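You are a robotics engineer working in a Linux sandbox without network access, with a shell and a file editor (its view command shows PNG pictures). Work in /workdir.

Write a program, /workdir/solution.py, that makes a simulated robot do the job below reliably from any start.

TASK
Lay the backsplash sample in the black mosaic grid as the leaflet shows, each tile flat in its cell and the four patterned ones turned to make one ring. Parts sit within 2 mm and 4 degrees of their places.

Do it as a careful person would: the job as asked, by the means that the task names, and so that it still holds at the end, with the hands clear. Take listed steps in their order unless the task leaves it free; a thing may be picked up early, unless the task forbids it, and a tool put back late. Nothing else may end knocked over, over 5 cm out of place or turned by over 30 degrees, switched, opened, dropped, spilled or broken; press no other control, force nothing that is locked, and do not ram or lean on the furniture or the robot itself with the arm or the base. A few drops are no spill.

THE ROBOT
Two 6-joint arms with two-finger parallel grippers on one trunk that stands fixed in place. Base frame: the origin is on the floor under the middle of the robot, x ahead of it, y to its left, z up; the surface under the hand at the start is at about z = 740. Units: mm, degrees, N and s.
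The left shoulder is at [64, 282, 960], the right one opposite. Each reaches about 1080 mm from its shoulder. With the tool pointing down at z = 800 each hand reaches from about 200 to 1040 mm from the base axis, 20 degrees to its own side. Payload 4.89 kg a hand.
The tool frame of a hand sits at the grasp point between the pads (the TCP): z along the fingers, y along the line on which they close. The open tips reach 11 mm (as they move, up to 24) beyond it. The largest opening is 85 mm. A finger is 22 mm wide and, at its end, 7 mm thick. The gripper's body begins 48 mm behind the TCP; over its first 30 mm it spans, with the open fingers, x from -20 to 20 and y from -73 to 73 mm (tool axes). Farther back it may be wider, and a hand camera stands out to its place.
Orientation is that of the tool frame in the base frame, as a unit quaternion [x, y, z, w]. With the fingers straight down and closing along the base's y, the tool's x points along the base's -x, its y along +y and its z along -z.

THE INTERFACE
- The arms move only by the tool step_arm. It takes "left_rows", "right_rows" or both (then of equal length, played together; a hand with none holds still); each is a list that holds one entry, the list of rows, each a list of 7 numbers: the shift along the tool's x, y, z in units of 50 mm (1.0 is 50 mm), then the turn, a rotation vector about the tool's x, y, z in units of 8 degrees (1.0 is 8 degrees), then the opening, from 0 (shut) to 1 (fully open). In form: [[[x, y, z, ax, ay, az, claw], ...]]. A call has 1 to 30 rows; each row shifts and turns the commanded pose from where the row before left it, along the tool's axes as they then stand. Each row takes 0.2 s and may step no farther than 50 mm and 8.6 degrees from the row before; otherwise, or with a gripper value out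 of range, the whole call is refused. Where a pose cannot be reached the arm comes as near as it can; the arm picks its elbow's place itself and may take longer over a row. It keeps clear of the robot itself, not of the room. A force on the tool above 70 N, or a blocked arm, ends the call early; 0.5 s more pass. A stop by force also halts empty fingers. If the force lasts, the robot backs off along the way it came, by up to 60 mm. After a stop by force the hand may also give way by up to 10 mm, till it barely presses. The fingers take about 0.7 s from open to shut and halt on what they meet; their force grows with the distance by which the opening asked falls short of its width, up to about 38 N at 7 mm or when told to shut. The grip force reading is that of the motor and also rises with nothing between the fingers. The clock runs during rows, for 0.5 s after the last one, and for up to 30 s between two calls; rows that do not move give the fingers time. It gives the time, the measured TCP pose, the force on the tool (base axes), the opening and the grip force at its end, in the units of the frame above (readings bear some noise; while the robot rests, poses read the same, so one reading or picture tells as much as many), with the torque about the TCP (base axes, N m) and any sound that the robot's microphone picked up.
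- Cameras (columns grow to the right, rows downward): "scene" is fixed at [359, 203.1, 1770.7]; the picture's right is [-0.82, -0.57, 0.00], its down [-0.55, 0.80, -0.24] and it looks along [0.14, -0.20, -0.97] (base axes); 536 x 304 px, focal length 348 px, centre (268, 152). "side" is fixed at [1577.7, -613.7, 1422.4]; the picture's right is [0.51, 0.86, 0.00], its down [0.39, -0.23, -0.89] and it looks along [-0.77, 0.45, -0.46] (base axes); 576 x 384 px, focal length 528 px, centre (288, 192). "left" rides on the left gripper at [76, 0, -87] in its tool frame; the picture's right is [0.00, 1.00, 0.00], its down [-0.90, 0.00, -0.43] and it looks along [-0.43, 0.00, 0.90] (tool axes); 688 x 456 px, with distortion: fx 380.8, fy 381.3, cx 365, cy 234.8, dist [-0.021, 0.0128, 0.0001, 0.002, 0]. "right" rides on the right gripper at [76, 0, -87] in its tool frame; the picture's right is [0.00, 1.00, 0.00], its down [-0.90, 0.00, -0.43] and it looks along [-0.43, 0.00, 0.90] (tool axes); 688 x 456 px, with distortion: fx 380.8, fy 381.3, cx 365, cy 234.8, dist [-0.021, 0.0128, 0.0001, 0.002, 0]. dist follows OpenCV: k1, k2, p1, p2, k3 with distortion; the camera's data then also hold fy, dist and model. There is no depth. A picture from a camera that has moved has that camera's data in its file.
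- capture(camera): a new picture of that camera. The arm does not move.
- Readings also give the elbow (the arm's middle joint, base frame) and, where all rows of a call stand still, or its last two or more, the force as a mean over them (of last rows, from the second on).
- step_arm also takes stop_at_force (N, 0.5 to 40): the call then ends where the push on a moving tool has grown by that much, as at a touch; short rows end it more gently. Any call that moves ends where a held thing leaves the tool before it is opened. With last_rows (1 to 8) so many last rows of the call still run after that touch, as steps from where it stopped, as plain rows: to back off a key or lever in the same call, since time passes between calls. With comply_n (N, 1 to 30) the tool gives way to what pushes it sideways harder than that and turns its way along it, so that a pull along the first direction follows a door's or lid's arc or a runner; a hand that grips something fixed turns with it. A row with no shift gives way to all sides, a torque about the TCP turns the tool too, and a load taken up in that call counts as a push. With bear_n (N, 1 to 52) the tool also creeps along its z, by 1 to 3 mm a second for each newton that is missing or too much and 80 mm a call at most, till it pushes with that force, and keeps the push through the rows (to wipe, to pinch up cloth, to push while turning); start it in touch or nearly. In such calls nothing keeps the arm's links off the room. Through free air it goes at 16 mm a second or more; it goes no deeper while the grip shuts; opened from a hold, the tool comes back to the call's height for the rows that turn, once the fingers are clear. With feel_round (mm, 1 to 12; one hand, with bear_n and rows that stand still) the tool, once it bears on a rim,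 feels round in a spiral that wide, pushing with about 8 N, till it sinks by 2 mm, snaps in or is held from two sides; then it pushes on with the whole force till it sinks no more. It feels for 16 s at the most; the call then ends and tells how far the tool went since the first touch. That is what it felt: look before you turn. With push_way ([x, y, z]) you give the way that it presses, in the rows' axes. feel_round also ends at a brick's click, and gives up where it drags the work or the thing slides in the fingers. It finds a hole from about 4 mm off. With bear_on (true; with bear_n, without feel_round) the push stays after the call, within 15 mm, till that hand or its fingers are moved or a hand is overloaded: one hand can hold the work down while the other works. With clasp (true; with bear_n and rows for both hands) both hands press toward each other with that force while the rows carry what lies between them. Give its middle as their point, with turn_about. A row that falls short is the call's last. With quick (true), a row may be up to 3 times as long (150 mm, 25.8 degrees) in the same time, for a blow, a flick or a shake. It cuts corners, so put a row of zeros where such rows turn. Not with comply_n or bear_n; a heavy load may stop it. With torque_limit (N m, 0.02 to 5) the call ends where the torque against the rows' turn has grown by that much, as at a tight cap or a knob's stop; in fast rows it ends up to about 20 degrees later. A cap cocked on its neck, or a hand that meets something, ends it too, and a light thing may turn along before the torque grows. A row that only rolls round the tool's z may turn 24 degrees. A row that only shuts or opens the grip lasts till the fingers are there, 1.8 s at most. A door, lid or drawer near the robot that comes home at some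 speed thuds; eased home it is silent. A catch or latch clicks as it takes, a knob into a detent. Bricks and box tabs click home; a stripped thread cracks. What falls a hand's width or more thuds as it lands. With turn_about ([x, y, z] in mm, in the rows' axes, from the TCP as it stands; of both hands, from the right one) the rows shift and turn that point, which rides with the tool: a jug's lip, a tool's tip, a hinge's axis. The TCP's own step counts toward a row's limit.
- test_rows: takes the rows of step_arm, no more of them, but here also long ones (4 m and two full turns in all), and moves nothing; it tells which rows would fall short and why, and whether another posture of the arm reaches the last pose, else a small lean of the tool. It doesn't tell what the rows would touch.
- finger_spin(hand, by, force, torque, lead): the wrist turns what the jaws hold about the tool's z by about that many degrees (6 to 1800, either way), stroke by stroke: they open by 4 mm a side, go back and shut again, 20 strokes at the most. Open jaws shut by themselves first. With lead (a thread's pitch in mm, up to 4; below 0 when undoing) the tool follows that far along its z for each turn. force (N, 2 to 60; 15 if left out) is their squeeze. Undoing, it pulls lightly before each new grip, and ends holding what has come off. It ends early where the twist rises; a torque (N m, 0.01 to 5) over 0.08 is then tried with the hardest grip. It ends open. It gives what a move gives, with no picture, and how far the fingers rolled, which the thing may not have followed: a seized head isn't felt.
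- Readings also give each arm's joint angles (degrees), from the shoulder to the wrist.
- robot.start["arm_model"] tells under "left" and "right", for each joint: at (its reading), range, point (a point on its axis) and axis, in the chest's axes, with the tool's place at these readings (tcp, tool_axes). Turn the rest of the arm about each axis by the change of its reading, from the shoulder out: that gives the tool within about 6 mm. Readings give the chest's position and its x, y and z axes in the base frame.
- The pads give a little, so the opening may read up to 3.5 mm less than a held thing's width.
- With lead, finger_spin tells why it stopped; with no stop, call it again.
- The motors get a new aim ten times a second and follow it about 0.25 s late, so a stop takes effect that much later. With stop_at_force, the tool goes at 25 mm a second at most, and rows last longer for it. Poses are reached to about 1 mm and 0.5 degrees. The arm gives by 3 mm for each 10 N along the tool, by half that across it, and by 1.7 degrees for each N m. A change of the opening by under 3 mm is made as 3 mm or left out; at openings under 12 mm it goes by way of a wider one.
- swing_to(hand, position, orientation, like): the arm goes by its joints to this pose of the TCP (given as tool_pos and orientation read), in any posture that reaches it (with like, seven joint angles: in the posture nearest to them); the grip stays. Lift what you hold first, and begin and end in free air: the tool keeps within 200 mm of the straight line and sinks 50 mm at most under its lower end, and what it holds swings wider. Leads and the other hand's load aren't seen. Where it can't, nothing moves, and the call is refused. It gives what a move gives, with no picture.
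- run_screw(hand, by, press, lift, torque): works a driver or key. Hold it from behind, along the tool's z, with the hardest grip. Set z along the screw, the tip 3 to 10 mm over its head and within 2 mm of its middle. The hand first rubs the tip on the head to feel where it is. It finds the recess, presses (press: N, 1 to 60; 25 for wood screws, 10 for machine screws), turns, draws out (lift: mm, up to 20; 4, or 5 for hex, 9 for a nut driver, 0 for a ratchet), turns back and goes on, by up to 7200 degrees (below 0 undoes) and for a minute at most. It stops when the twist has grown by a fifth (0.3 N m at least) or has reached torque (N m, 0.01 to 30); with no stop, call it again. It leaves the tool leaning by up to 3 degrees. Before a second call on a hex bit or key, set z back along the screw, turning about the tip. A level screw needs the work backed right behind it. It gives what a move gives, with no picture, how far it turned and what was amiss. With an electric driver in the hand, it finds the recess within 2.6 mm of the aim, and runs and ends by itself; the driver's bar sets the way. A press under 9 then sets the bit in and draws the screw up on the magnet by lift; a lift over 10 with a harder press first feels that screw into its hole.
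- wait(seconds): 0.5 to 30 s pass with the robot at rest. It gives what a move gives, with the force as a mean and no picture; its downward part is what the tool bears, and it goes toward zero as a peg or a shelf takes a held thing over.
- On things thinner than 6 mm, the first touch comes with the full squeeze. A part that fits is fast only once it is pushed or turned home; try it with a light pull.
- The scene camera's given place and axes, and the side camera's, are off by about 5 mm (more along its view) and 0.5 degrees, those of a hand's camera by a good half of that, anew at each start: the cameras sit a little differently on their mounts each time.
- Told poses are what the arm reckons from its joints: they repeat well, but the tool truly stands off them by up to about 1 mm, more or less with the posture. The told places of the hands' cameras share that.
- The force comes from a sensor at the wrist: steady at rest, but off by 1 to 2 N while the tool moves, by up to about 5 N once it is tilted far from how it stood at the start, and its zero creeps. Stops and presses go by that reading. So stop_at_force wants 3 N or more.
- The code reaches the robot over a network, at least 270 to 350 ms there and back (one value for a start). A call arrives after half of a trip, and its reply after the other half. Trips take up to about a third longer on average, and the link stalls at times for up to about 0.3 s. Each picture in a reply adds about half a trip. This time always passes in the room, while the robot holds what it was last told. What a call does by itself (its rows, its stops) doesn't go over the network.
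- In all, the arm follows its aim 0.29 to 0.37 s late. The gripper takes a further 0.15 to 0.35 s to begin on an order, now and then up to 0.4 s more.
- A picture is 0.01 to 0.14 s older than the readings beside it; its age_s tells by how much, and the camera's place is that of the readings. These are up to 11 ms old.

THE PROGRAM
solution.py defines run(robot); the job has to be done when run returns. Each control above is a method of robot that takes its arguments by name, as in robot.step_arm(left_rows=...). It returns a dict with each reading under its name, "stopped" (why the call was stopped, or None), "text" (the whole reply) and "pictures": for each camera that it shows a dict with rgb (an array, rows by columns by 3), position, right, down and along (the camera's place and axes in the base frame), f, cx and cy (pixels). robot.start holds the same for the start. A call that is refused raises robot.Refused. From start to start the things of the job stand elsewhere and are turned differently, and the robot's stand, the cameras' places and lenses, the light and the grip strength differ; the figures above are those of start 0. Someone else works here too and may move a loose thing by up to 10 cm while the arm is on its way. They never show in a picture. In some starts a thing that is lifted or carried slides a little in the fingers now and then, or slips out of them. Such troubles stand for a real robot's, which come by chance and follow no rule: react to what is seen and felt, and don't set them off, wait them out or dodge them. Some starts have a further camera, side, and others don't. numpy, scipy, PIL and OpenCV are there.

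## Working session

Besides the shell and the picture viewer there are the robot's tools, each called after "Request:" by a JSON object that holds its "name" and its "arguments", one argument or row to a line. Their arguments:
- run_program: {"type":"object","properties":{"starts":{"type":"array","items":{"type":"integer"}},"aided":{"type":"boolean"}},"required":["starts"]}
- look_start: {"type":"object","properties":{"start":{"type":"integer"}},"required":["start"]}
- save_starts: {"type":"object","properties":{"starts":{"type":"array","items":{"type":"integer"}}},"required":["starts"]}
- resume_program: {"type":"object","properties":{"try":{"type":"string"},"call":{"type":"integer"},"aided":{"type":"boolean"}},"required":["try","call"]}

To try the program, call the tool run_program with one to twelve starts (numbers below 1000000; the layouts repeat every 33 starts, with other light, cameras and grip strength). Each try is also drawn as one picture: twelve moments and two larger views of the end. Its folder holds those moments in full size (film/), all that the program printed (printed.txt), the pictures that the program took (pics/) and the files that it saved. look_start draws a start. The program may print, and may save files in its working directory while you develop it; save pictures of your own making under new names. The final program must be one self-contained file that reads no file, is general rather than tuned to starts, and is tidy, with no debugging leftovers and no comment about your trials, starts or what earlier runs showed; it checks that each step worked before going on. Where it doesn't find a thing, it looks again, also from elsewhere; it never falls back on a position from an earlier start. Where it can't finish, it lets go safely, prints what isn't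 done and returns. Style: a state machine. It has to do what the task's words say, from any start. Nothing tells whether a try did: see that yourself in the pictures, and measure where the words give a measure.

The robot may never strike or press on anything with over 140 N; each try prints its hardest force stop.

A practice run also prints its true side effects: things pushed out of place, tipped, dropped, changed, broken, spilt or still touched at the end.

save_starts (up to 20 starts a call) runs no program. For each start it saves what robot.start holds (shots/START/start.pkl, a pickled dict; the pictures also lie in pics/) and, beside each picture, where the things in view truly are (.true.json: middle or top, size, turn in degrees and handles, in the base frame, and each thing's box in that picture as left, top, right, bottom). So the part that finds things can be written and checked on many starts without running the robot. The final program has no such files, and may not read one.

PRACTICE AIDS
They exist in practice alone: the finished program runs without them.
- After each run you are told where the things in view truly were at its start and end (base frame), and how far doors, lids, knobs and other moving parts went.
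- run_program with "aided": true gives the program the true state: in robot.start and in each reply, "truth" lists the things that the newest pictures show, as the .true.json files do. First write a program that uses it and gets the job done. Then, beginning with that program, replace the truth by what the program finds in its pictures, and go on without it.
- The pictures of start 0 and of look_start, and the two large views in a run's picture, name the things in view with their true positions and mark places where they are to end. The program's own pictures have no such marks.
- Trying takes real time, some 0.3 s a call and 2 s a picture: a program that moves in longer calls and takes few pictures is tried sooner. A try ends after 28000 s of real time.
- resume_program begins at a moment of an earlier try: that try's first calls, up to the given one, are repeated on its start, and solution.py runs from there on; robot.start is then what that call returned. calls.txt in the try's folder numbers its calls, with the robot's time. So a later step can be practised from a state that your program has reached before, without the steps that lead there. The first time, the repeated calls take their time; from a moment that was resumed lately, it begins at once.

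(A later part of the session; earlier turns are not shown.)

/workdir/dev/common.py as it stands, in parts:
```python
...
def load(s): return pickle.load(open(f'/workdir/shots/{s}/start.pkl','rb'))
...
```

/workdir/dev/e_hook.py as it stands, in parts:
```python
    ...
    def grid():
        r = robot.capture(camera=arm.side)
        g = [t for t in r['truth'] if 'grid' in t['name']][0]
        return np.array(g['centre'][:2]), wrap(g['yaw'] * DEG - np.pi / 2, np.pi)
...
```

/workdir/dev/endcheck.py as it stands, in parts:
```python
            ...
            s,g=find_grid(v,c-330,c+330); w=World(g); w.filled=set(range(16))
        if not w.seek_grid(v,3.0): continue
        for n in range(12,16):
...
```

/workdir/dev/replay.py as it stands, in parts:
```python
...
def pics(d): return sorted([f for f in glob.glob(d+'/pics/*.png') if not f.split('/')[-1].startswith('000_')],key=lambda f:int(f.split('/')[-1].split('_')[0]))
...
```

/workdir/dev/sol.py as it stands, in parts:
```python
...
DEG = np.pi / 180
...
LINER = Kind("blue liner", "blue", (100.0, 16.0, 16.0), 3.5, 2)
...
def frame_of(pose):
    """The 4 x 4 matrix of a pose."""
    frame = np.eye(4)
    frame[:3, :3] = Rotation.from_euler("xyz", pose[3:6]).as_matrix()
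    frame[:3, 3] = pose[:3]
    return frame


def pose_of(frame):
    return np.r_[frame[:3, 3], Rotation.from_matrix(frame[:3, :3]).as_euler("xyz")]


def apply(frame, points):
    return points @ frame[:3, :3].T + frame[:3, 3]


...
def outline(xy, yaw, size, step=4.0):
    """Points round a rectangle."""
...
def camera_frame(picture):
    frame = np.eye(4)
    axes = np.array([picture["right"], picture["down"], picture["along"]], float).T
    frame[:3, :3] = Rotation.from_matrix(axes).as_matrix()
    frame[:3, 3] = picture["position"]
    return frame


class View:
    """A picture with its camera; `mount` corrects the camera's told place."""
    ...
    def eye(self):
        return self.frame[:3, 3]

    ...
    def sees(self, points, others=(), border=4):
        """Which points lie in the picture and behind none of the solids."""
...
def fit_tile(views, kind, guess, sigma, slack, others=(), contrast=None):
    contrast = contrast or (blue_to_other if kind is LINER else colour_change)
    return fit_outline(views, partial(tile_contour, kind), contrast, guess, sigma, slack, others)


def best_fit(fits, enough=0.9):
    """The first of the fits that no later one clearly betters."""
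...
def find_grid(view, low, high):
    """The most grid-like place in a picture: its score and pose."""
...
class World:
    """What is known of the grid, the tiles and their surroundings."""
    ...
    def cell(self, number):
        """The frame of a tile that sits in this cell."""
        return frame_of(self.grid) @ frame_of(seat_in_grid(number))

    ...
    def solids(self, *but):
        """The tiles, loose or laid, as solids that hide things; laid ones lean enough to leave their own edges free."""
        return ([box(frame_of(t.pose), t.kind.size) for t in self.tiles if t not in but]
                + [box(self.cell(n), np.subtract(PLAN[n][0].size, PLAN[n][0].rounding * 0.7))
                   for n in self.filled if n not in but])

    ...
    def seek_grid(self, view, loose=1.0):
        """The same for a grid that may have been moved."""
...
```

View /workdir/dev/o.png

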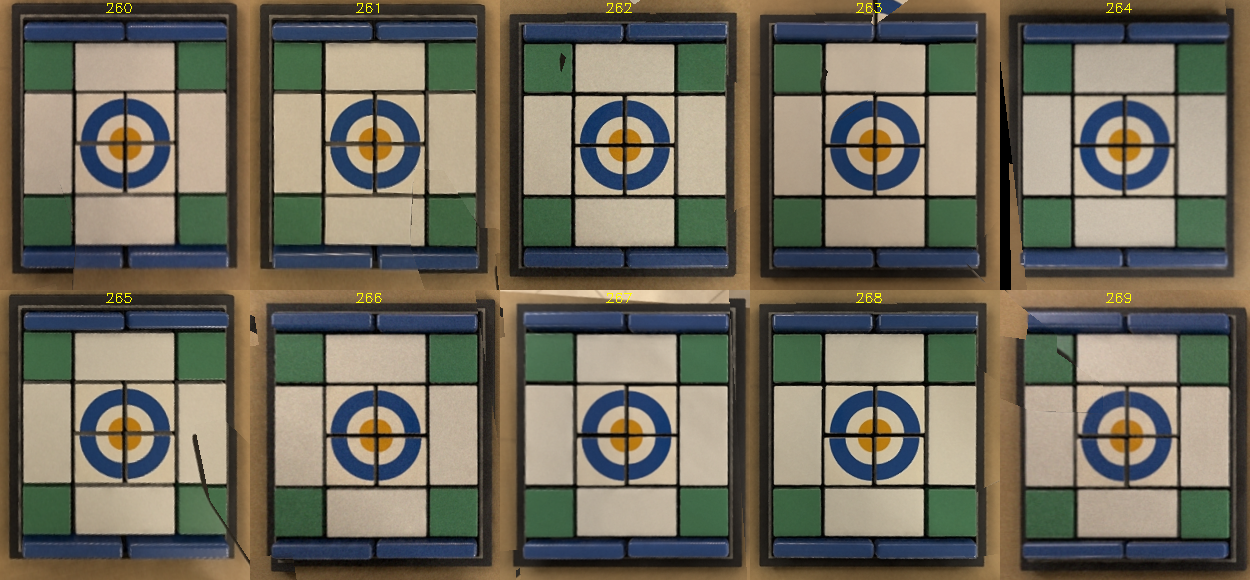

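```bash
cd /workdir/dev; cat > t49.py <<'E'
import sys,glob,json,cv2,numpy as np
from sol import *
from replay import pics
crops=[]
for s,N in (('263',16),('267',12),('269',10)):
    d=f'../runs/028_start{s}'; w=None; print('==',s)
    for f in pics(d)[::-1][:N]:
        p=json.load(open(f[:-3]+'json')); lens=np.eye(4); lens[:3,3]=76,0,-87; lens[:3,:3]=Rotation.from_matrix(np.array([[0,1,0],[-.9,0,-.43],[-.43,0,.9]]).T).as_matrix()
        v=View({**p,'rgb':cv2.imread(f)[...,::-1]},tool=camera_frame(p)@np.linalg.inv(lens),width=72)
        if w is None:
            c=v.eye[:2]+v.frame[:2,2]*(v.eye[2]-750)/-v.frame[2,2]
            w=World(find_grid(v,c-330,c+330)[1]); w.filled=set(range(16))
        gf=w.seek_grid(v,3.0)
        if not gf: continue
        out=[]
        for n in range(12,16):
            seat=w.cell(n)
            if v.sees(apply(seat,np.insert(outline((0,0),0,LINER.size),2,8,1))).mean()<.9: out.append('-'); continue
            fit=best_fit(fit_tile([v],LINER,seat@frame_of([x,y,0,0,0,0]),[2,2,.5,.005,.005,2*DEG],2.0,w.solids(n),partial(colour_ends,LINER)) for x,y in sorted(itertools.product((0,3.5,-3.5),repeat=2),key=np.linalg.norm))
            o=pose_of(np.linalg.inv(seat)@fit.frame); out.append(f'({o[0]:.1f},{o[1]:.1f} s{fit.share:.2f})')
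        print(f[-13:],np.round(w.grid[[0,1]]),round(w.grid[5]/DEG),f'{gf.share:.2f} h{v.eye[2]-760:.0f}',*out)
        if s=='263' and len(crops)<4: crops.append(cv2.resize(cv2.imread(f),None,fx=.75,fy=.75))
    print('cells at',[np.round(w.cell(n)[:2,3]).tolist() for n in range(12,16)])
cv2.imwrite('o.png',np.vstack([np.hstack(crops[:2]),np.hstack(crops[2:4])]))
E
python3 t49.py
```

```text
== 263
/778_left.png [886. -44.] 89 0.97 h316 - - - (-0.0,1.1 s1.00)
/775_left.png [886. -44.] 89 0.99 h328 (-0.4,0.9 s0.69) (0.9,1.3 s0.94) (0.3,0.1 s0.78) -
/772_left.png [886. -45.] 89 0.99 h248 - (1.0,1.3 s0.75) (0.6,0.3 s1.00) -
/763_left.png [887. -42.] 90 0.54 h318 (-0.0,-0.0 s0.00) - (0.0,0.0 s0.00) -
/760_left.png [783. -42.] 90 0.88 h328 - (-0.4,0.7 s0.65) (0.0,-0.7 s1.00) (0.4,0.6 s0.91)
/750_left.png [784. -42.] 90 0.93 h179 - - - -
/747_left.png [783. -42.] 90 0.94 h183 - - - -
/744_left.png [782. -42.] 90 0.88 h329 (1.0,-0.0 s1.00) (1.3,0.4 s0.91) (0.6,-0.4 s1.00) (0.8,-0.0 s0.81)
/741_left.png [783. -42.] 90 0.84 h328 - - (0.2,-0.8 s1.00) (0.7,0.5 s0.91)
/738_left.png [782. -39.] 90 0.95 h241 - (0.5,0.7 s1.00) (0.7,-0.7 s0.97) -
/729_left.png [780.  25.] 90 0.96 h309 (-0.4,1.4 s0.94) - - (-0.3,0.5 s1.00)
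/726_left.png [780.  24.] 90 0.97 h322 (-0.7,1.0 s0.97) - (-0.8,-0.9 s0.97) (-0.9,0.4 s0.67)
/723_left.png [779.  25.] 90 0.84 h320 - (-0.4,0.1 s1.00) - (-0.3,0.5 s1.00)
/713_left.png [779.  24.] 90 0.91 h184 (-0.8,1.1 s0.88) - - -
/710_left.png [779.  22.] 90 0.88 h184 (-0.9,1.2 s1.00) - - -
/707_left.png [780.  22.] 90 0.86 h320 - (-0.5,0.9 s0.88) (-1.5,-0.9 s0.84) (-1.2,0.7 s0.91)
cells at [[666.0, 75.0], [894.0, 74.0], [666.0, -29.0], [894.0, -30.0]]
== 267
/557_left.png [791. -19.] 94 0.82 h320 (2.3,-0.9 s0.71) (1.0,1.3 s0.91) (0.0,1.1 s1.00) (0.1,-0.8 s1.00)
/554_left.png [791. -20.] 94 0.86 h240 - - (0.0,0.9 s0.88) -
/542_left.png [781. 134.] 94 0.77 h307 - - (-0.1,-0.8 s0.94) (-0.6,-0.6 s1.00)
/539_left.png [780. 134.] 94 0.95 h318 (-0.2,1.5 s0.66) (0.1,-1.1 s0.91) (-1.0,-0.3 s0.72) -
/536_left.png [780. 134.] 94 0.83 h317 - (-0.2,-0.9 s0.91) (-0.6,-0.7 s0.88) (-0.6,-0.4 s0.81)
/527_left.png [780. 134.] 94 0.69 h172 - - - (-0.5,-1.2 s0.97)
/478_left.png [781. 135.] 94 0.72 h171 - (0.1,-1.0 s1.00) - -
/471_left.png [781. 135.] 94 0.61 h139 - (-3.8,-0.9 s0.56) - -
cells at [[664.0, 179.0], [891.0, 194.0], [670.0, 76.0], [898.0, 90.0]]
== 269
/641_left.png [745. -17.] 136 0.89 h325 (1.5,-1.2 s0.96) (0.5,-1.2 s0.78) - (-0.3,-0.9 s1.00)
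/638_left.png [745. -17.] 136 0.98 h326 (0.6,-0.7 s0.69) - - (0.8,-0.4 s0.75)
/629_left.png [747. -15.] 136 0.64 h186 (1.7,-0.3 s0.75) - (0.0,0.6 s0.62) -
/626_left.png [752. -20.] 136 0.80 h183 (-0.8,0.1 s0.88) - - -
/623_left.png [748. -19.] 136 0.70 h337 (0.5,-0.8 s0.96) (-1.0,-0.2 s0.75) - (-0.2,-0.3 s0.81)
/620_left.png [747. -17.] 136 0.81 h325 (0.4,-1.1 s0.92) (-0.9,-0.5 s0.75) - -
/610_left.png [749. -17.] 136 0.52 h185 (-3.5,0.1 s0.62) - (-0.2,1.1 s0.69) -
/607_left.png [743. -14.] 136 0.94 h186 - - (-0.2,0.5 s0.56) -
/598_left.png [744. -17.] 136 0.73 h191 - (-0.8,-0.5 s0.66) - -
/595_left.png [746. -21.] 136 0.65 h191 - (0.2,-3.5 s0.72) - (1.0,-3.1 s0.72)
cells at [[630.0, -67.0], [788.0, 97.0], [705.0, -139.0], [863.0, 25.0]]
```

View /workdir/dev/o.png

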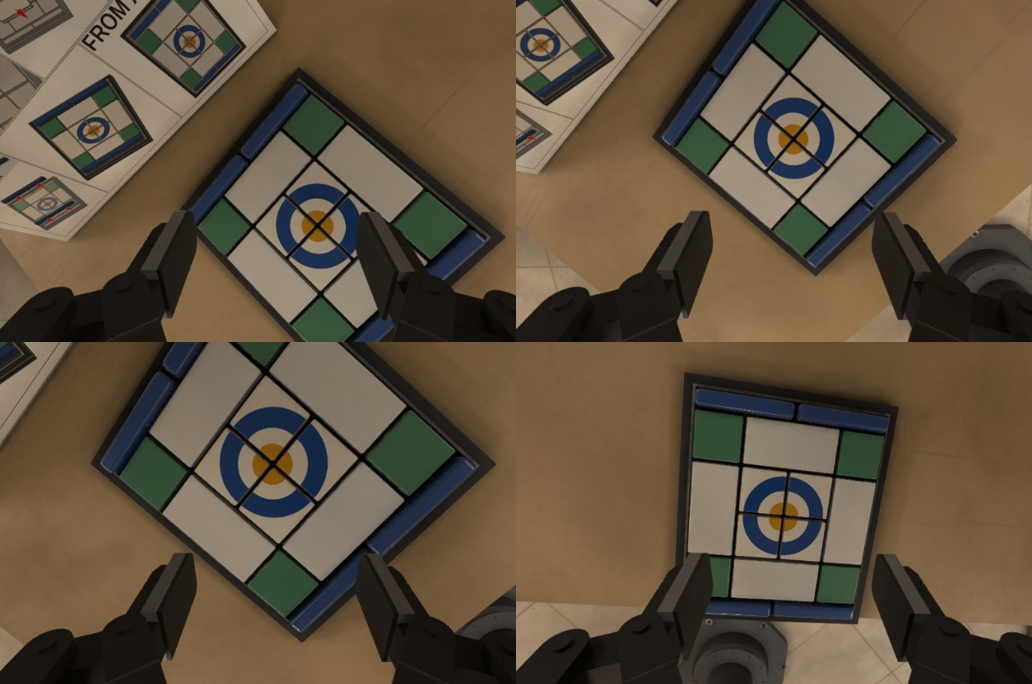

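```bash
cd /workdir/dev; cmp final_a.py ../solution.py
```

```text
(no output)
```

Request:
{"name": "run_program", "arguments": {
  "starts": [270,271,272,273,274,275,276,277,278,279]
}}

```text
start 270: the program ran to its end; ended at 1058 s after 594 calls; force stops 0; side effects: none; picture: runs/029_start270/film.png
truly, at the start (base frame, mm): mosaic grid middle [861.0, -41.0, 750.0], turned -89.0 degrees; patterned tile middle [790.0, 128.0, 745.0], turned -87.0 degrees; long white tile middle [886.0, 141.0, 745.0], turned -8.0 degrees; green tile middle [721.0, 143.0, 745.0], turned -90.0 degrees; blue liner tile middle [719.0, 287.0, 748.0], turned 12.0 degrees; patterned tile middle [778.0, -207.0, 745.0], turned -78.0 degrees; long white tile middle [961.0, -202.0, 745.0], turned -1.0 degrees; green tile middle [893.0, -446.0, 745.0], turned 61.0 degrees; blue liner tile middle [737.0, -366.0, 748.0], turned -33.0 degrees; patterned tile middle [822.0, 241.0, 745.0], turned 18.0 degrees; long white tile middle [922.0, 242.0, 745.0], turned -1.0 degrees; green tile middle [742.0, 218.0, 745.0], turned -114.0 degrees; blue liner tile middle [899.0, 301.0, 748.0], turned 2.0 degrees; patterned tile middle [849.0, -223.0, 745.0], turned 89.0 degrees; long white tile middle [973.0, -277.0, 745.0], turned -10.0 degrees; green tile middle [728.0, -290.0, 745.0], turned 5.0 degrees
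truly, at the end (base frame, mm): mosaic grid middle [857.0, -36.0, 750.0], turned -89.0 degrees; patterned tile middle [831.0, -62.0, 760.0], turned -179.0 degrees; long white tile middle [779.0, -38.0, 760.0], turned -89.0 degrees; green tile middle [780.0, -116.0, 760.0], turned -89.0 degrees; blue liner tile middle [745.0, -90.0, 763.0], turned 91.0 degrees; patterned tile middle [883.0, -61.0, 760.0], turned -89.0 degrees; long white tile middle [858.0, -114.0, 760.0], turned 1.0 degrees; green tile middle [932.0, 44.0, 760.0], turned 91.0 degrees; blue liner tile middle [971.0, -87.0, 763.0], turned -89.0 degrees; patterned tile middle [881.0, -9.0, 760.0], turned 1.0 degrees; long white tile middle [854.0, 41.0, 760.0], turned 1.0 degrees; green tile middle [777.0, 39.0, 760.0], turned -89.0 degrees; blue liner tile middle [742.0, 12.0, 763.0], turned 91.0 degrees; patterned tile middle [829.0, -12.0, 760.0], turned 91.0 degrees; long white tile middle [934.0, -34.0, 760.0], turned 91.0 degrees; green tile middle [936.0, -113.0, 760.0], turned 1.0 degrees
carry: the blue liner tile left the hand
pick: the fingers get no hold on the blue liner tile
Done: all tiles are laid.

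start 271: the program ran to its end; ended at 986 s after 528 calls; force stops 0; side effects: none; picture: runs/029_start271/film.png
truly, at the start (base frame, mm): mosaic grid middle [578.0, 60.0, 750.0], turned 0.0 degrees; patterned tile middle [406.0, -3.0, 745.0], turned -76.0 degrees; long white tile middle [402.0, 98.0, 745.0], turned 90.0 degrees; green tile middle [615.0, -115.0, 745.0], turned -1.0 degrees; blue liner tile middle [258.0, -98.0, 748.0], turned 85.0 degrees; patterned tile middle [746.0, -72.0, 745.0], turned 114.0 degrees; long white tile middle [758.0, 113.0, 745.0], turned 92.0 degrees; green tile middle [843.0, -96.0, 745.0], turned 46.0 degrees; blue liner tile middle [956.0, 125.0, 748.0], turned -78.0 degrees; patterned tile middle [263.0, -1.0, 745.0], turned 71.0 degrees; long white tile middle [280.0, 87.0, 745.0], turned -160.0 degrees; green tile middle [347.0, -102.0, 745.0], turned 6.0 degrees; blue liner tile middle [356.0, 212.0, 748.0], turned 30.0 degrees; patterned tile middle [748.0, 20.0, 745.0], turned 179.0 degrees; long white tile middle [851.0, 191.0, 745.0], turned 68.0 degrees; green tile middle [924.0, -94.0, 745.0], turned 107.0 degrees
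truly, at the end (base frame, mm): mosaic grid middle [578.0, 60.0, 750.0], turned 0.0 degrees; patterned tile middle [604.0, 34.0, 760.0], turned -90.0 degrees; long white tile middle [656.0, 59.0, 760.0], turned 90.0 degrees; green tile middle [500.0, 137.0, 760.0], turned 0.0 degrees; blue liner tile middle [629.0, -54.0, 763.0], turned 0.0 degrees; patterned tile middle [552.0, 86.0, 760.0], turned 90.0 degrees; long white tile middle [500.0, 60.0, 760.0], turned 90.0 degrees; green tile middle [656.0, -18.0, 760.0], turned 90.0 degrees; blue liner tile middle [526.0, 173.0, 763.0], turned 0.0 degrees; patterned tile middle [604.0, 86.0, 760.0], turned 0.0 degrees; long white tile middle [578.0, 137.0, 760.0], turned -180.0 degrees; green tile middle [657.0, 137.0, 760.0], turned 0.0 degrees; blue liner tile middle [525.0, -54.0, 763.0], turned 0.0 degrees; patterned tile middle [553.0, 33.0, 760.0], turned 180.0 degrees; long white tile middle [578.0, -18.0, 760.0], turned 0.0 degrees; green tile middle [500.0, -19.0, 760.0], turned 90.0 degrees
pick: the fingers get no hold on the long white tile
carry: the blue liner tile left the hand
Done: all tiles are laid.

start 272: the program ran to its end; ended at 941 s after 505 calls; force stops 0; side effects: none; picture: runs/029_start272/film.png
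truly, at the start (base frame, mm): mosaic grid middle [567.0, 59.0, 750.0], turned 2.0 degrees; patterned tile middle [400.0, -17.0, 745.0], turned -5.0 degrees; long white tile middle [400.0, 104.0, 745.0], turned 92.0 degrees; green tile middle [379.0, -105.0, 745.0], turned 13.0 degrees; blue liner tile middle [245.0, -41.0, 748.0], turned 97.0 degrees; patterned tile middle [749.0, -78.0, 745.0], turned -171.0 degrees; long white tile middle [984.0, 144.0, 745.0], turned 136.0 degrees; green tile middle [920.0, -31.0, 745.0], turned 85.0 degrees; blue liner tile middle [937.0, -104.0, 748.0], turned -164.0 degrees; patterned tile middle [308.0, 29.0, 745.0], turned -84.0 degrees; long white tile middle [307.0, 148.0, 745.0], turned 89.0 degrees; green tile middle [307.0, -87.0, 745.0], turned 2.0 degrees; blue liner tile middle [238.0, 87.0, 748.0], turned 85.0 degrees; patterned tile middle [751.0, 11.0, 745.0], turned 47.0 degrees; long white tile middle [844.0, 167.0, 745.0], turned 86.0 degrees; green tile middle [836.0, -109.0, 745.0], turned 172.0 degrees
truly, at the end (base frame, mm): mosaic grid middle [567.0, 59.0, 750.0], turned 2.0 degrees; patterned tile middle [592.0, 87.0, 760.0], turned 2.0 degrees; long white tile middle [645.0, 62.0, 760.0], turned 92.0 degrees; green tile middle [492.0, -22.0, 760.0], turned 2.0 degrees; blue liner tile middle [519.0, -57.0, 763.0], turned -178.0 degrees; patterned tile middle [542.0, 32.0, 760.0], turned -178.0 degrees; long white tile middle [570.0, -19.0, 760.0], turned -178.0 degrees; green tile middle [487.0, 134.0, 760.0], turned 92.0 degrees; blue liner tile middle [512.0, 171.0, 763.0], turned -178.0 degrees; patterned tile middle [594.0, 34.0, 760.0], turned -88.0 degrees; long white tile middle [489.0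, 56.0, 760.0], turned 93.0 degrees; green tile middle [643.0, 140.0, 760.0], turned 2.0 degrees; blue liner tile middle [616.0, 175.0, 763.0], turned 2.0 degrees; patterned tile middle [540.0, 84.0, 760.0], turned 92.0 degrees; long white tile middle [565.0, 138.0, 760.0], turned 2.0 degrees; green tile middle [648.0, -16.0, 760.0], turned -178.0 degrees
pick: the green tile left the hand
drag_tile: the fingers meet nothing within -8.9 mm of the expected height
Done: all tiles are laid.

start 273: the program ran to its end; ended at 1124 s after 644 calls; force stops 0; side effects: none; picture: runs/029_start273/film.png
truly, at the start (base frame, mm): mosaic grid middle [879.0, -37.0, 750.0], turned -91.0 degrees; patterned tile middle [842.0, 149.0, 745.0], turned 79.0 degrees; long white tile middle [945.0, 159.0, 745.0], turned 3.0 degrees; green tile middle [760.0, 139.0, 745.0], turned -58.0 degrees; blue liner tile middle [720.0, 290.0, 748.0], turned 11.0 degrees; patterned tile middle [819.0, -259.0, 745.0], turned -25.0 degrees; long white tile middle [957.0, -206.0, 745.0], turned -173.0 degrees; green tile middle [740.0, -206.0, 745.0], turned -117.0 degrees; blue liner tile middle [701.0, -58.0, 748.0], turned 73.0 degrees; patterned tile middle [793.0, 227.0, 745.0], turned 0.0 degrees; long white tile middle [898.0, 227.0, 745.0], turned 0.0 degrees; green tile middle [688.0, 230.0, 745.0], turned -86.0 degrees; blue liner tile middle [858.0, 283.0, 748.0], turned 11.0 degrees; patterned tile middle [721.0, -369.0, 745.0], turned -102.0 degrees; long white tile middle [934.0, -419.0, 745.0], turned -23.0 degrees; green tile middle [977.0, -290.0, 745.0], turned -139.0 degrees
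truly, at the end (base frame, mm): mosaic grid middle [875.0, -33.0, 750.0], turned -90.0 degrees; patterned tile middle [849.0, -7.0, 760.0], turned 90.0 degrees; long white tile middle [874.0, -110.0, 760.0], turned -1.0 degrees; green tile middle [797.0, -109.0, 760.0], turned -90.0 degrees; blue liner tile middle [762.0, -83.0, 763.0], turned 89.0 degrees; patterned tile middle [901.0, -58.0, 760.0], turned -90.0 degrees; long white tile middle [953.0, -33.0, 760.0], turned -90.0 degrees; green tile middle [952.0, -112.0, 760.0], turned -90.0 degrees; blue liner tile middle [763.0, 19.0, 763.0], turned 90.0 degrees; patterned tile middle [901.0, -6.0, 760.0], turned -1.0 degrees; long white tile middle [876.0, 45.0, 760.0], turned 0.0 degrees; green tile middle [798.0, 45.0, 760.0], turned -90.0 degrees; blue liner tile middle [989.0, 19.0, 763.0], turned 90.0 degrees; patterned tile middle [849.0, -58.0, 760.0], turned 180.0 degrees; long white tile middle [798.0, -32.0, 760.0], turned -91.0 degrees; green tile middle [953.0, 45.0, 760.0], turned 180.0 degrees
lay: the patterned tile stays 4.1 mm short of its place
lay: the patterned tile stays 3.0 mm short of its place
carry: the long white tile left the hand
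Done: all tiles are laid.

start 274: the program ran to its end; ended at 997 s after 584 calls; force stops 0; side effects: none; picture: runs/029_start274/film.png
truly, at the start (base frame, mm): mosaic grid middle [840.0, -15.0, 750.0], turned -89.0 degrees; patterned tile middle [648.0, 71.0, 745.0], turned -91.0 degrees; long white tile middle [848.0, 148.0, 745.0], turned 0.0 degrees; green tile middle [626.0, 145.0, 745.0], turned 178.0 degrees; blue liner tile middle [676.0, 306.0, 748.0], turned 175.0 degrees; patterned tile middle [821.0, -440.0, 745.0], turned 157.0 degrees; long white tile middle [926.0, -363.0, 745.0], turned -2.0 degrees; green tile middle [816.0, -319.0, 745.0], turned -85.0 degrees; blue liner tile middle [739.0, -288.0, 748.0], turned 85.0 degrees; patterned tile middle [876.0, 229.0, 745.0], turned 2.0 degrees; long white tile middle [968.0, 248.0, 745.0], turned 70.0 degrees; green tile middle [644.0, 245.0, 745.0], turned -83.0 degrees; blue liner tile middle [757.0, 207.0, 748.0], turned -14.0 degrees; patterned tile middle [802.0, -211.0, 745.0], turned 7.0 degrees; long white tile middle [956.0, -250.0, 745.0], turned -135.0 degrees; green tile middle [677.0, -211.0, 745.0], turned -118.0 degrees
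truly, at the end (base frame, mm): mosaic grid middle [835.0, -15.0, 750.0], turned -89.0 degrees; patterned tile middle [861.0, -41.0, 760.0], turned -89.0 degrees; long white tile middle [835.0, -92.0, 760.0], turned 1.0 degrees; green tile middle [911.0, 65.0, 760.0], turned -179.0 degrees; blue liner tile middle [947.0, 40.0, 763.0], turned 91.0 degrees; patterned tile middle [809.0, -41.0, 760.0], turned -179.0 degrees; long white tile middle [833.0, 63.0, 760.0], turned 1.0 degrees; green tile middle [913.0, -92.0, 760.0], turned -89.0 degrees; blue liner tile middle [949.0, -66.0, 763.0], turned 91.0 degrees; patterned tile middle [860.0, 11.0, 760.0], turned 1.0 degrees; long white tile middle [757.0, -16.0, 760.0], turned 91.0 degrees; green tile middle [755.0, 61.0, 760.0], turned -89.0 degrees; blue liner tile middle [723.0, -68.0, 763.0], turned -89.0 degrees; patterned tile middle [808.0, 10.0, 760.0], turned 91.0 degrees; long white tile middle [912.0, -13.0, 760.0], turned -89.0 degrees; green tile middle [758.0, -94.0, 760.0], turned -89.0 degrees
lay: the patterned tile stays 3.2 mm short of its place
lay: the patterned tile stays 3.3 mm short of its place
lay: the patterned tile stays 3.8 mm short of its place
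Done: all tiles are laid.

start 275: the program ran to its end; ended at 1028 s after 563 calls; force stops 0; side effects: none; picture: runs/029_start275/film.png
truly, at the start (base frame, mm): mosaic grid middle [734.0, -13.0, 750.0], turned -45.0 degrees; patterned tile middle [571.0, 49.0, 745.0], turned 53.0 degrees; long white tile middle [628.0, 131.0, 745.0], turned 38.0 degrees; green tile middle [500.0, 106.0, 745.0], turned -45.0 degrees; blue liner tile middle [471.0, 180.0, 748.0], turned 27.0 degrees; patterned tile middle [678.0, -219.0, 745.0], turned -117.0 degrees; long white tile middle [862.0, -141.0, 745.0], turned 46.0 degrees; green tile middle [780.0, -204.0, 745.0], turned -120.0 degrees; blue liner tile middle [952.0, -262.0, 748.0], turned 60.0 degrees; patterned tile middle [540.0, 251.0, 745.0], turned -57.0 degrees; long white tile middle [581.0, 194.0, 745.0], turned 45.0 degrees; green tile middle [465.0, 13.0, 745.0], turned -39.0 degrees; blue liner tile middle [633.0, 267.0, 748.0], turned -62.0 degrees; patterned tile middle [947.0, -36.0, 745.0], turned -49.0 degrees; long white tile middle [1008.0, -146.0, 745.0], turned 53.0 degrees; green tile middle [846.0, -259.0, 745.0], turned 145.0 degrees
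truly, at the end (base frame, mm): mosaic grid middle [734.0, -13.0, 750.0], turned -45.0 degrees; patterned tile middle [771.0, -13.0, 760.0], turned -45.0 degrees; long white tile middle [789.0, -68.0, 760.0], turned 45.0 degrees; green tile middle [845.0, -13.0, 760.0], turned -45.0 degrees; blue liner tile middle [617.0, -57.0, 763.0], turned -45.0 degrees; patterned tile middle [734.0, -50.0, 760.0], turned -135.0 degrees; long white tile middle [789.0, 42.0, 760.0], turned -45.0 degrees; green tile middle [735.0, -123.0, 760.0], turned -135.0 degrees; blue liner tile middle [691.0, -131.0, 763.0], turned 135.0 degrees; patterned tile middle [734.0, 23.0, 760.0], turned 45.0 degrees; long white tile middle [679.0, 43.0, 760.0], turned 45.0 degrees; green tile middle [734.0, 97.0, 760.0], turned -45.0 degrees; blue liner tile middle [778.0, 104.0, 763.0], turned -45.0 degrees; patterned tile middle [697.0, -12.0, 760.0], turned 135.0 degrees; long white tile middle [679.0, -68.0, 760.0], turned -45.0 degrees; green tile middle [624.0, -13.0, 760.0], turned 135.0 degrees
carry: the patterned tile left the hand
carry: the patterned tile left the hand
Done: all tiles are laid.

start 276: the program ran to its end; ended at 945 s after 533 calls; force stops 0; side effects: none; picture: runs/029_start276/film.png
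truly, at the start (base frame, mm): mosaic grid middle [810.0, -28.0, 750.0], turned -90.0 degrees; patterned tile middle [867.0, 229.0, 745.0], turned 143.0 degrees; long white tile middle [917.0, 149.0, 745.0], turned 0.0 degrees; green tile middle [745.0, 138.0, 745.0], turned -105.0 degrees; blue liner tile middle [766.0, 310.0, 748.0], turned 6.0 degrees; patterned tile middle [948.0, -189.0, 745.0], turned 96.0 degrees; long white tile middle [816.0, -215.0, 745.0], turned 175.0 degrees; green tile middle [858.0, -423.0, 745.0], turned -124.0 degrees; blue liner tile middle [677.0, -335.0, 748.0], turned -2.0 degrees; patterned tile middle [766.0, 233.0, 745.0], turned 2.0 degrees; long white tile middle [1001.0, 247.0, 745.0], turned -103.0 degrees; green tile middle [658.0, 252.0, 745.0], turned 154.0 degrees; blue liner tile middle [627.0, 9.0, 748.0], turned 78.0 degrees; patterned tile middle [922.0, -317.0, 745.0], turned -5.0 degrees; long white tile middle [819.0, -318.0, 745.0], turned 7.0 degrees; green tile middle [697.0, -220.0, 745.0], turned -61.0 degrees
truly, at the end (base frame, mm): mosaic grid middle [805.0, -29.0, 750.0], turned -90.0 degrees; patterned tile middle [779.0, -54.0, 760.0], turned 179.0 degrees; long white tile middle [804.0, -107.0, 760.0], turned 0.0 degrees; green tile middle [726.0, -106.0, 760.0], turned -90.0 degrees; blue liner tile middle [690.0, -79.0, 763.0], turned 90.0 degrees; patterned tile middle [779.0, -3.0, 760.0], turned 90.0 degrees; long white tile middle [805.0, 50.0, 760.0], turned 180.0 degrees; green tile middle [882.0, -107.0, 760.0], turned -90.0 degrees; blue liner tile middle [692.0, 24.0, 763.0], turned -90.0 degrees; patterned tile middle [831.0, -3.0, 760.0], turned 0.0 degrees; long white tile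 middle [726.0, -28.0, 760.0], turned -90.0 degrees; green tile middle [883.0, 49.0, 760.0], turned 180.0 degrees; blue liner tile middle [918.0, 22.0, 763.0], turned 90.0 degrees; patterned tile middle [830.0, -54.0, 760.0], turned -90.0 degrees; long white tile middle [883.0, -29.0, 760.0], turned 90.0 degrees; green tile middle [727.0, 50.0, 760.0], turned -90.0 degrees
pick: the fingers get no hold on the patterned tile
Done: all tiles are laid.

start 277: the program ran to its end; ended at 916 s after 508 calls; force stops 0; side effects: none; picture: runs/029_start277/film.png
truly, at the start (base frame, mm): mosaic grid middle [569.0, 75.0, 750.0], turned -5.0 degrees; patterned tile middle [402.0, -7.0, 745.0], turned 0.0 degrees; long white tile middle [402.0, 98.0, 745.0], turned 90.0 degrees; green tile middle [390.0, -84.0, 745.0], turned 88.0 degrees; blue liner tile middle [279.0, -63.0, 748.0], turned 29.0 degrees; patterned tile middle [767.0, 196.0, 745.0], turned -67.0 degrees; long white tile middle [803.0, 67.0, 745.0], turned 113.0 degrees; green tile middle [749.0, -104.0, 745.0], turned 0.0 degrees; blue liner tile middle [887.0, -13.0, 748.0], turned 92.0 degrees; patterned tile middle [645.0, -118.0, 745.0], turned -163.0 degrees; long white tile middle [322.0, 46.0, 745.0], turned -111.0 degrees; green tile middle [327.0, 174.0, 745.0], turned 78.0 degrees; blue liner tile middle [241.0, 145.0, 748.0], turned -114.0 degrees; patterned tile middle [980.0, 123.0, 745.0], turned 31.0 degrees; long white tile middle [871.0, 195.0, 745.0], turned 87.0 degrees; green tile middle [953.0, -17.0, 745.0], turned 100.0 degrees
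truly, at the end (base frame, mm): mosaic grid middle [570.0, 75.0, 750.0], turned -5.0 degrees; patterned tile middle [597.0, 99.0, 760.0], turned -5.0 degrees; long white tile middle [491.0, 81.0, 760.0], turned 85.0 degrees; green tile middle [498.0, 159.0, 760.0], turned 85.0 degrees; blue liner tile middle [612.0, -43.0, 763.0], turned -4.0 degrees; patterned tile middle [594.0, 47.0, 760.0], turned -95.0 degrees; long white tile middle [576.0, 152.0, 760.0], turned 176.0 degrees; green tile middle [486.0, 3.0, 760.0], turned -4.0 degrees; blue liner tile middle [509.0, -35.0, 763.0], turned -4.0 degrees; patterned tile middle [542.0, 51.0, 760.0], turned 175.0 degrees; long white tile middle [563.0, -3.0, 760.0], turned 176.0 degrees; green tile middle [641.0, -10.0, 760.0], turned 85.0 degrees; blue liner tile middle [631.0, 185.0, 763.0], turned 176.0 degrees; patterned tile middle [546.0, 103.0, 760.0], turned 86.0 degrees; long white tile middle [647.0, 69.0, 760.0], turned 86.0 degrees; green tile middle [653.0, 146.0, 760.0], turned 85.0 degrees
pick: the blue liner tile left the hand
Done: all tiles are laid.

start 278: the program ran to its end; ended at 894 s after 511 calls; force stops 0; side effects: none; picture: runs/029_start278/film.png
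truly, at the start (base frame, mm): mosaic grid middle [812.0, -15.0, 750.0], turned -92.0 degrees; patterned tile middle [743.0, 155.0, 745.0], turned -81.0 degrees; long white tile middle [848.0, 148.0, 745.0], turned 0.0 degrees; green tile middle [664.0, 148.0, 745.0], turned -90.0 degrees; blue liner tile middle [686.0, 309.0, 748.0], turned -161.0 degrees; patterned tile middle [722.0, -349.0, 745.0], turned -179.0 degrees; long white tile middle [883.0, -191.0, 745.0], turned 1.0 degrees; green tile middle [620.0, -79.0, 745.0], turned 86.0 degrees; blue liner tile middle [737.0, -204.0, 748.0], turned 62.0 degrees; patterned tile middle [715.0, 226.0, 745.0], turned 5.0 degrees; long white tile middle [879.0, 228.0, 745.0], turned 16.0 degrees; green tile middle [640.0, 235.0, 745.0], turned 1.0 degrees; blue liner tile middle [876.0, 305.0, 748.0], turned -178.0 degrees; patterned tile middle [916.0, -460.0, 745.0], turned 29.0 degrees; long white tile middle [855.0, -267.0, 745.0], turned -1.0 degrees; green tile middle [642.0, -203.0, 745.0], turned -39.0 degrees
truly, at the end (base frame, mm): mosaic grid middle [807.0, -16.0, 750.0], turned -92.0 degrees; patterned tile middle [832.0, -43.0, 760.0], turned -92.0 degrees; long white tile middle [809.0, 62.0, 760.0], turned -2.0 degrees; green tile middle [731.0, 64.0, 760.0], turned -92.0 degrees; blue liner tile middle [691.0, -64.0, 763.0], turned -92.0 degrees; patterned tile middle [780.0, -40.0, 760.0], turned 178.0 degrees; long white tile middle [885.0, -18.0, 760.0], turned 88.0 degrees; green tile middle [887.0, 60.0, 760.0], turned 88.0 degrees; blue liner tile middle [696.0, 40.0, 763.0], turned 88.0 degrees; patterned tile middle [834.0, 10.0, 760.0], turned -2.0 degrees; long white tile middle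 [729.0, -13.0, 760.0], turned 88.0 degrees; green tile middle [726.0, -91.0, 760.0], turned -2.0 degrees; blue liner tile middle [922.0, 32.0, 763.0], turned -92.0 degrees; patterned tile middle [782.0, 11.0, 760.0], turned 88.0 degrees; long white tile middle [804.0, -94.0, 760.0], turned -2.0 degrees; green tile middle [882.0, -96.0, 760.0], turned -2.0 degrees
carry: the patterned tile left the hand
Done: all tiles are laid.

start 279: the program ran to its end; ended at 1061 s after 600 calls; force stops 0; side effects: none; picture: runs/029_start279/film.png
truly, at the start (base frame, mm): mosaic grid middle [869.0, -22.0, 750.0], turned -89.0 degrees; patterned tile middle [788.0, 150.0, 745.0], turned -72.0 degrees; long white tile middle [934.0, 153.0, 745.0], turned -2.0 degrees; green tile middle [678.0, 115.0, 745.0], turned -7.0 degrees; blue liner tile middle [773.0, 291.0, 748.0], turned -3.0 degrees; patterned tile middle [860.0, -324.0, 745.0], turned 9.0 degrees; long white tile middle [963.0, -203.0, 745.0], turned 168.0 degrees; green tile middle [887.0, -426.0, 745.0], turned -6.0 degrees; blue liner tile middle [761.0, -396.0, 748.0], turned -148.0 degrees; patterned tile middle [786.0, 228.0, 745.0], turned -8.0 degrees; long white tile middle [904.0, 232.0, 745.0], turned 13.0 degrees; green tile middle [698.0, 198.0, 745.0], turned -138.0 degrees; blue liner tile middle [974.0, 318.0, 748.0], turned 166.0 degrees; patterned tile middle [781.0, -281.0, 745.0], turned -83.0 degrees; long white tile middle [1015.0, -278.0, 745.0], turned -1.0 degrees; green tile middle [856.0, -207.0, 745.0], turned 66.0 degrees
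truly, at the end (base frame, mm): mosaic grid middle [861.0, -18.0, 750.0], turned -89.0 degrees; patterned tile middle [887.0, -43.0, 760.0], turned -89.0 degrees; long white tile middle [862.0, -96.0, 760.0], turned 1.0 degrees; green tile middle [784.0, -97.0, 760.0], turned 1.0 degrees; blue liner tile middle [747.0, -72.0, 763.0], turned -89.0 degrees; patterned tile middle [835.0, 8.0, 760.0], turned 91.0 degrees; long white tile middle [783.0, -19.0, 760.0], turned 91.0 degrees; green tile middle [940.0, -95.0, 760.0], turned 1.0 degrees; blue liner tile middle [976.0, -69.0, 763.0], turned -89.0 degrees; patterned tile middle [887.0, 8.0, 760.0], turned 1.0 degrees; long white tile middle [860.0, 60.0, 760.0], turned 1.0 degrees; green tile middle [938.0, 61.0, 760.0], turned -179.0 degrees; blue liner tile middle [974.0, 35.0, 763.0], turned 91.0 degrees; patterned tile middle [835.0, -44.0, 760.0], turned -179.0 degrees; long white tile middle [939.0, -17.0, 760.0], turned 91.0 degrees; green tile middle [782.0, 58.0, 760.0], turned 1.0 degrees
carry: the green tile left the hand
Done: all tiles are laid.
```

```bash
cd /workdir/dev; sed -i 's/if not w.seek_grid(v,3.0): continue/before=w.grid; gf=w.seek_grid(v,3.0)\n        if not gf or gf.share<.62: w.grid=before; continue/' endcheck.py; python3 endcheck.py 029; for r in 028 029; do echo run $r; grep -c "left the hand" ../runs/${r}_start*/printed.txt | sed 's/.*start//;s/.printed.txt//' | tr '\n' ' '; echo; done; cat ../runs/02[89]_start*/printed.txt | sed 's/[-0-9.]\+ mm/N mm/;s/the \(patterned\|long white\|green\|blue liner\) tile/the tile/' | sort | uniq -c; cmp final_a.py ../solution.py && echo same
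```

```text
270 liners (mm, deg): [(1.3, 0.0), (1.4, -0.1), (1.1, 0.3), (1.5, 0.2)]
271 liners (mm, deg): [(0.5, -0.1), (0.8, -0.3), (0.5, 0.1), (1.6, 0.7)]
272 liners (mm, deg): [(0.5, 0.1), (0.0, -0.1), (1.1, 0.1), (0.5, -0.6)]
273 liners (mm, deg): [(2.8, 0.1), (1.6, 0.3), (0.8, 0.1), (1.8, -0.2)]
274 liners (mm, deg): [(1.4, 0.1), (1.4, -0.2), (0.9, -0.0), (1.5, 0.3)]
275 liners (mm, deg): [None, (0.7, -0.3), (1.2, 0.2), (0.6, 0.1)]
276 liners (mm, deg): [(0.9, -0.2), (1.4, 0.1), (1.0, 0.0), (0.7, -0.2)]
277 liners (mm, deg): [(0.9, 0.1), (0.8, -0.5), (0.8, 0.1), (0.8, 0.2)]
278 liners (mm, deg): [(0.8, 0.2), (1.4, 0.3), (0.4, -0.4), (1.7, 0.0)]
279 liners (mm, deg): [(0.8, 0.3), (1.2, 0.0), (0.4, -1.2), (0.6, 0.2)]
run 028
260:1 261:0 262:0 263:2 264:0 265:2 266:1 267:0 268:0 269:0 
run 029
270:1 271:1 272:1 273:1 274:0 275:2 276:0 277:1 278:1 279:1 
     20 Done: all tiles are laid.
     11 carry: the tile left the hand
      3 drag_tile: the fingers meet nothing within N mm of the expected height
      7 lay: the tile stays N mm short of its place
      5 pick: the fingers get no hold on the tile
      1 pick: the fingers stay N mm short of their grasp
      4 pick: the tile left the hand
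same
```

View /workdir/dev/o.png

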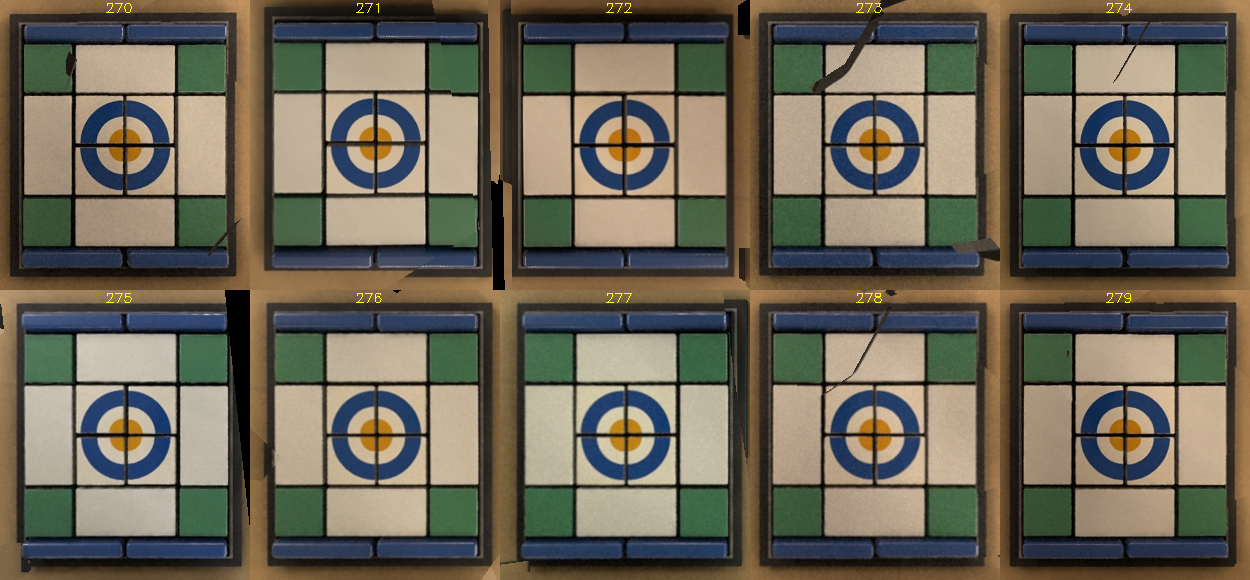

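```bash
cd /workdir && cmp solution.py dev/final_a.py && echo same && cat dev/t49.py && ls
```

```text
same
import sys,glob,json,cv2,numpy as np
from sol import *
from replay import pics
crops=[]
for s,N in (('263',16),('267',12),('269',10)):
    d=f'../runs/028_start{s}'; w=None; print('==',s)
    for f in pics(d)[::-1][:N]:
        p=json.load(open(f[:-3]+'json')); lens=np.eye(4); lens[:3,3]=76,0,-87; lens[:3,:3]=Rotation.from_matrix(np.array([[0,1,0],[-.9,0,-.43],[-.43,0,.9]]).T).as_matrix()
        v=View({**p,'rgb':cv2.imread(f)[...,::-1]},tool=camera_frame(p)@np.linalg.inv(lens),width=72)
        if w is None:
            c=v.eye[:2]+v.frame[:2,2]*(v.eye[2]-750)/-v.frame[2,2]
            w=World(find_grid(v,c-330,c+330)[1]); w.filled=set(range(16))
        gf=w.seek_grid(v,3.0)
        if not gf: continue
        out=[]
        for n in range(12,16):
            seat=w.cell(n)
            if v.sees(apply(seat,np.insert(outline((0,0),0,LINER.size),2,8,1))).mean()<.9: out.append('-'); continue
            fit=best_fit(fit_tile([v],LINER,seat@frame_of([x,y,0,0,0,0]),[2,2,.5,.005,.005,2*DEG],2.0,w.solids(n),partial(colour_ends,LINER)) for x,y in sorted(itertools.product((0,3.5,-3.5),repeat=2),key=np.linalg.norm))
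            o=pose_of(np.linalg.inv(seat)@fit.frame); out.append(f'({o[0]:.1f},{o[1]:.1f} s{fit.share:.2f})')
        print(f[-13:],np.round(w.grid[[0,1]]),round(w.grid[5]/DEG),f'{gf.share:.2f} h{v.eye[2]-760:.0f}',*out)
        if s=='263' and len(crops)<4: crops.append(cv2.resize(cv2.imread(f),None,fx=.75,fy=.75))
    print('cells at',[np.round(w.cell(n)[:2,3]).tolist() for n in range(12,16)])
cv2.imwrite('o.png',np.vstack([np.hstack(crops[:2]),np.hstack(crops[2:4])]))
dev
pics
runs
shots
solution.py
start0
```

```bash
cd /workdir/dev && sed -e "s/(('263',16),('267',12),('269',10))/(('273',16),('275',16))/" -e "s/028_start/029_start/" -e "s/if s=='263' and len(crops)<4/if len(crops)<(2 if s=='273' else 4)/" t49.py > t50.py && timeout 550 python3 t50.py
```

```text
== 273
/698_left.png [881. -29.] 89 0.93 h322 - (0.9,1.4 s1.00) - (-1.2,1.3 s1.00)
/695_left.png [879. -29.] 89 0.98 h337 (-2.6,-0.9 s0.59) (1.1,1.1 s1.00) (0.3,-0.8 s0.62) -
/686_left.png [883. -31.] 89 0.62 h182 - - - -
/683_left.png [881. -30.] 89 0.64 h187 - - - -
/679_left.png [882. -30.] 89 0.98 h322 - (0.6,1.7 s1.00) - (-1.1,1.5 s1.00)
/676_left.png [879. -29.] 89 0.96 h337 (-1.3,-1.3 s0.94) (1.2,1.1 s0.97) (0.1,-0.8 s0.66) -
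/673_left.png [880. -29.] 89 0.98 h256 - (1.1,1.3 s1.00) - -
/662_left.png [783. -29.] 89 0.90 h326 - (0.6,0.8 s0.94) (-0.2,0.6 s0.75) (1.1,-1.1 s0.78)
/659_left.png [782. -34.] 89 0.93 h328 (0.4,-0.7 s0.72) (1.3,1.4 s0.97) (-0.2,1.3 s1.00) -
/656_left.png [782. -35.] 89 0.98 h250 - (1.2,1.4 s1.00) (0.5,1.2 s0.84) -
/646_left.png [782.  42.] 89 0.90 h318 - - (-0.3,-1.6 s0.92) -
/643_left.png [783.  41.] 89 0.57 h331 - (1.8,0.1 s0.75) (-0.1,3.5 s0.25) (5.6,0.5 s0.96)
/640_left.png [781.  43.] 89 0.96 h327 - - (-0.8,-1.3 s0.88) (-0.3,0.5 s0.91)
/631_left.png [782.  42.] 89 0.78 h188 - - - -
/628_left.png [782.  37.] 89 0.60 h185 - - - -
/625_left.png [785.  35.] 89 0.99 h338 (-0.5,1.7 s0.84) (1.5,1.4 s1.00) (-0.4,-0.1 s0.72) -
cells at [[672.0, 90.0], [900.0, 85.0], [670.0, -14.0], [898.0, -19.0]]
== 275
614_right.png [737. -12.] 135 0.92 h319 (-0.8,-0.2 s0.94) (-0.6,0.4 s0.75) (-1.2,-0.4 s1.00) -
605_right.png [736. -14.] 135 0.70 h176 - - - (-0.4,-0.5 s0.91)
587_right.png [733. -11.] 134 0.95 h358 - - - -
558_right.png [733. -12.] 135 0.98 h178 - - (-1.2,-0.3 s0.84) -
552_right.png [733. -11.] 135 0.75 h141 - - (0.0,0.0 s0.00) -
/532_left.png [732. -12.] 135 0.82 h169 (-0.4,0.2 s1.00) - - -
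/526_left.png [732. -12.] 135 0.65 h134 (-3.8,1.4 s0.47) - - -
/508_left.png [732. -13.] 135 0.66 h170 - (-0.3,-0.1 s0.97) - (0.0,0.0 s0.00)
/501_left.png [732. -13.] 135 0.56 h133 - (-2.2,-0.3 s0.44) - -
cells at [[615.0, -57.0], [776.0, 105.0], [688.0, -130.0], [849.0, 32.0]]
```

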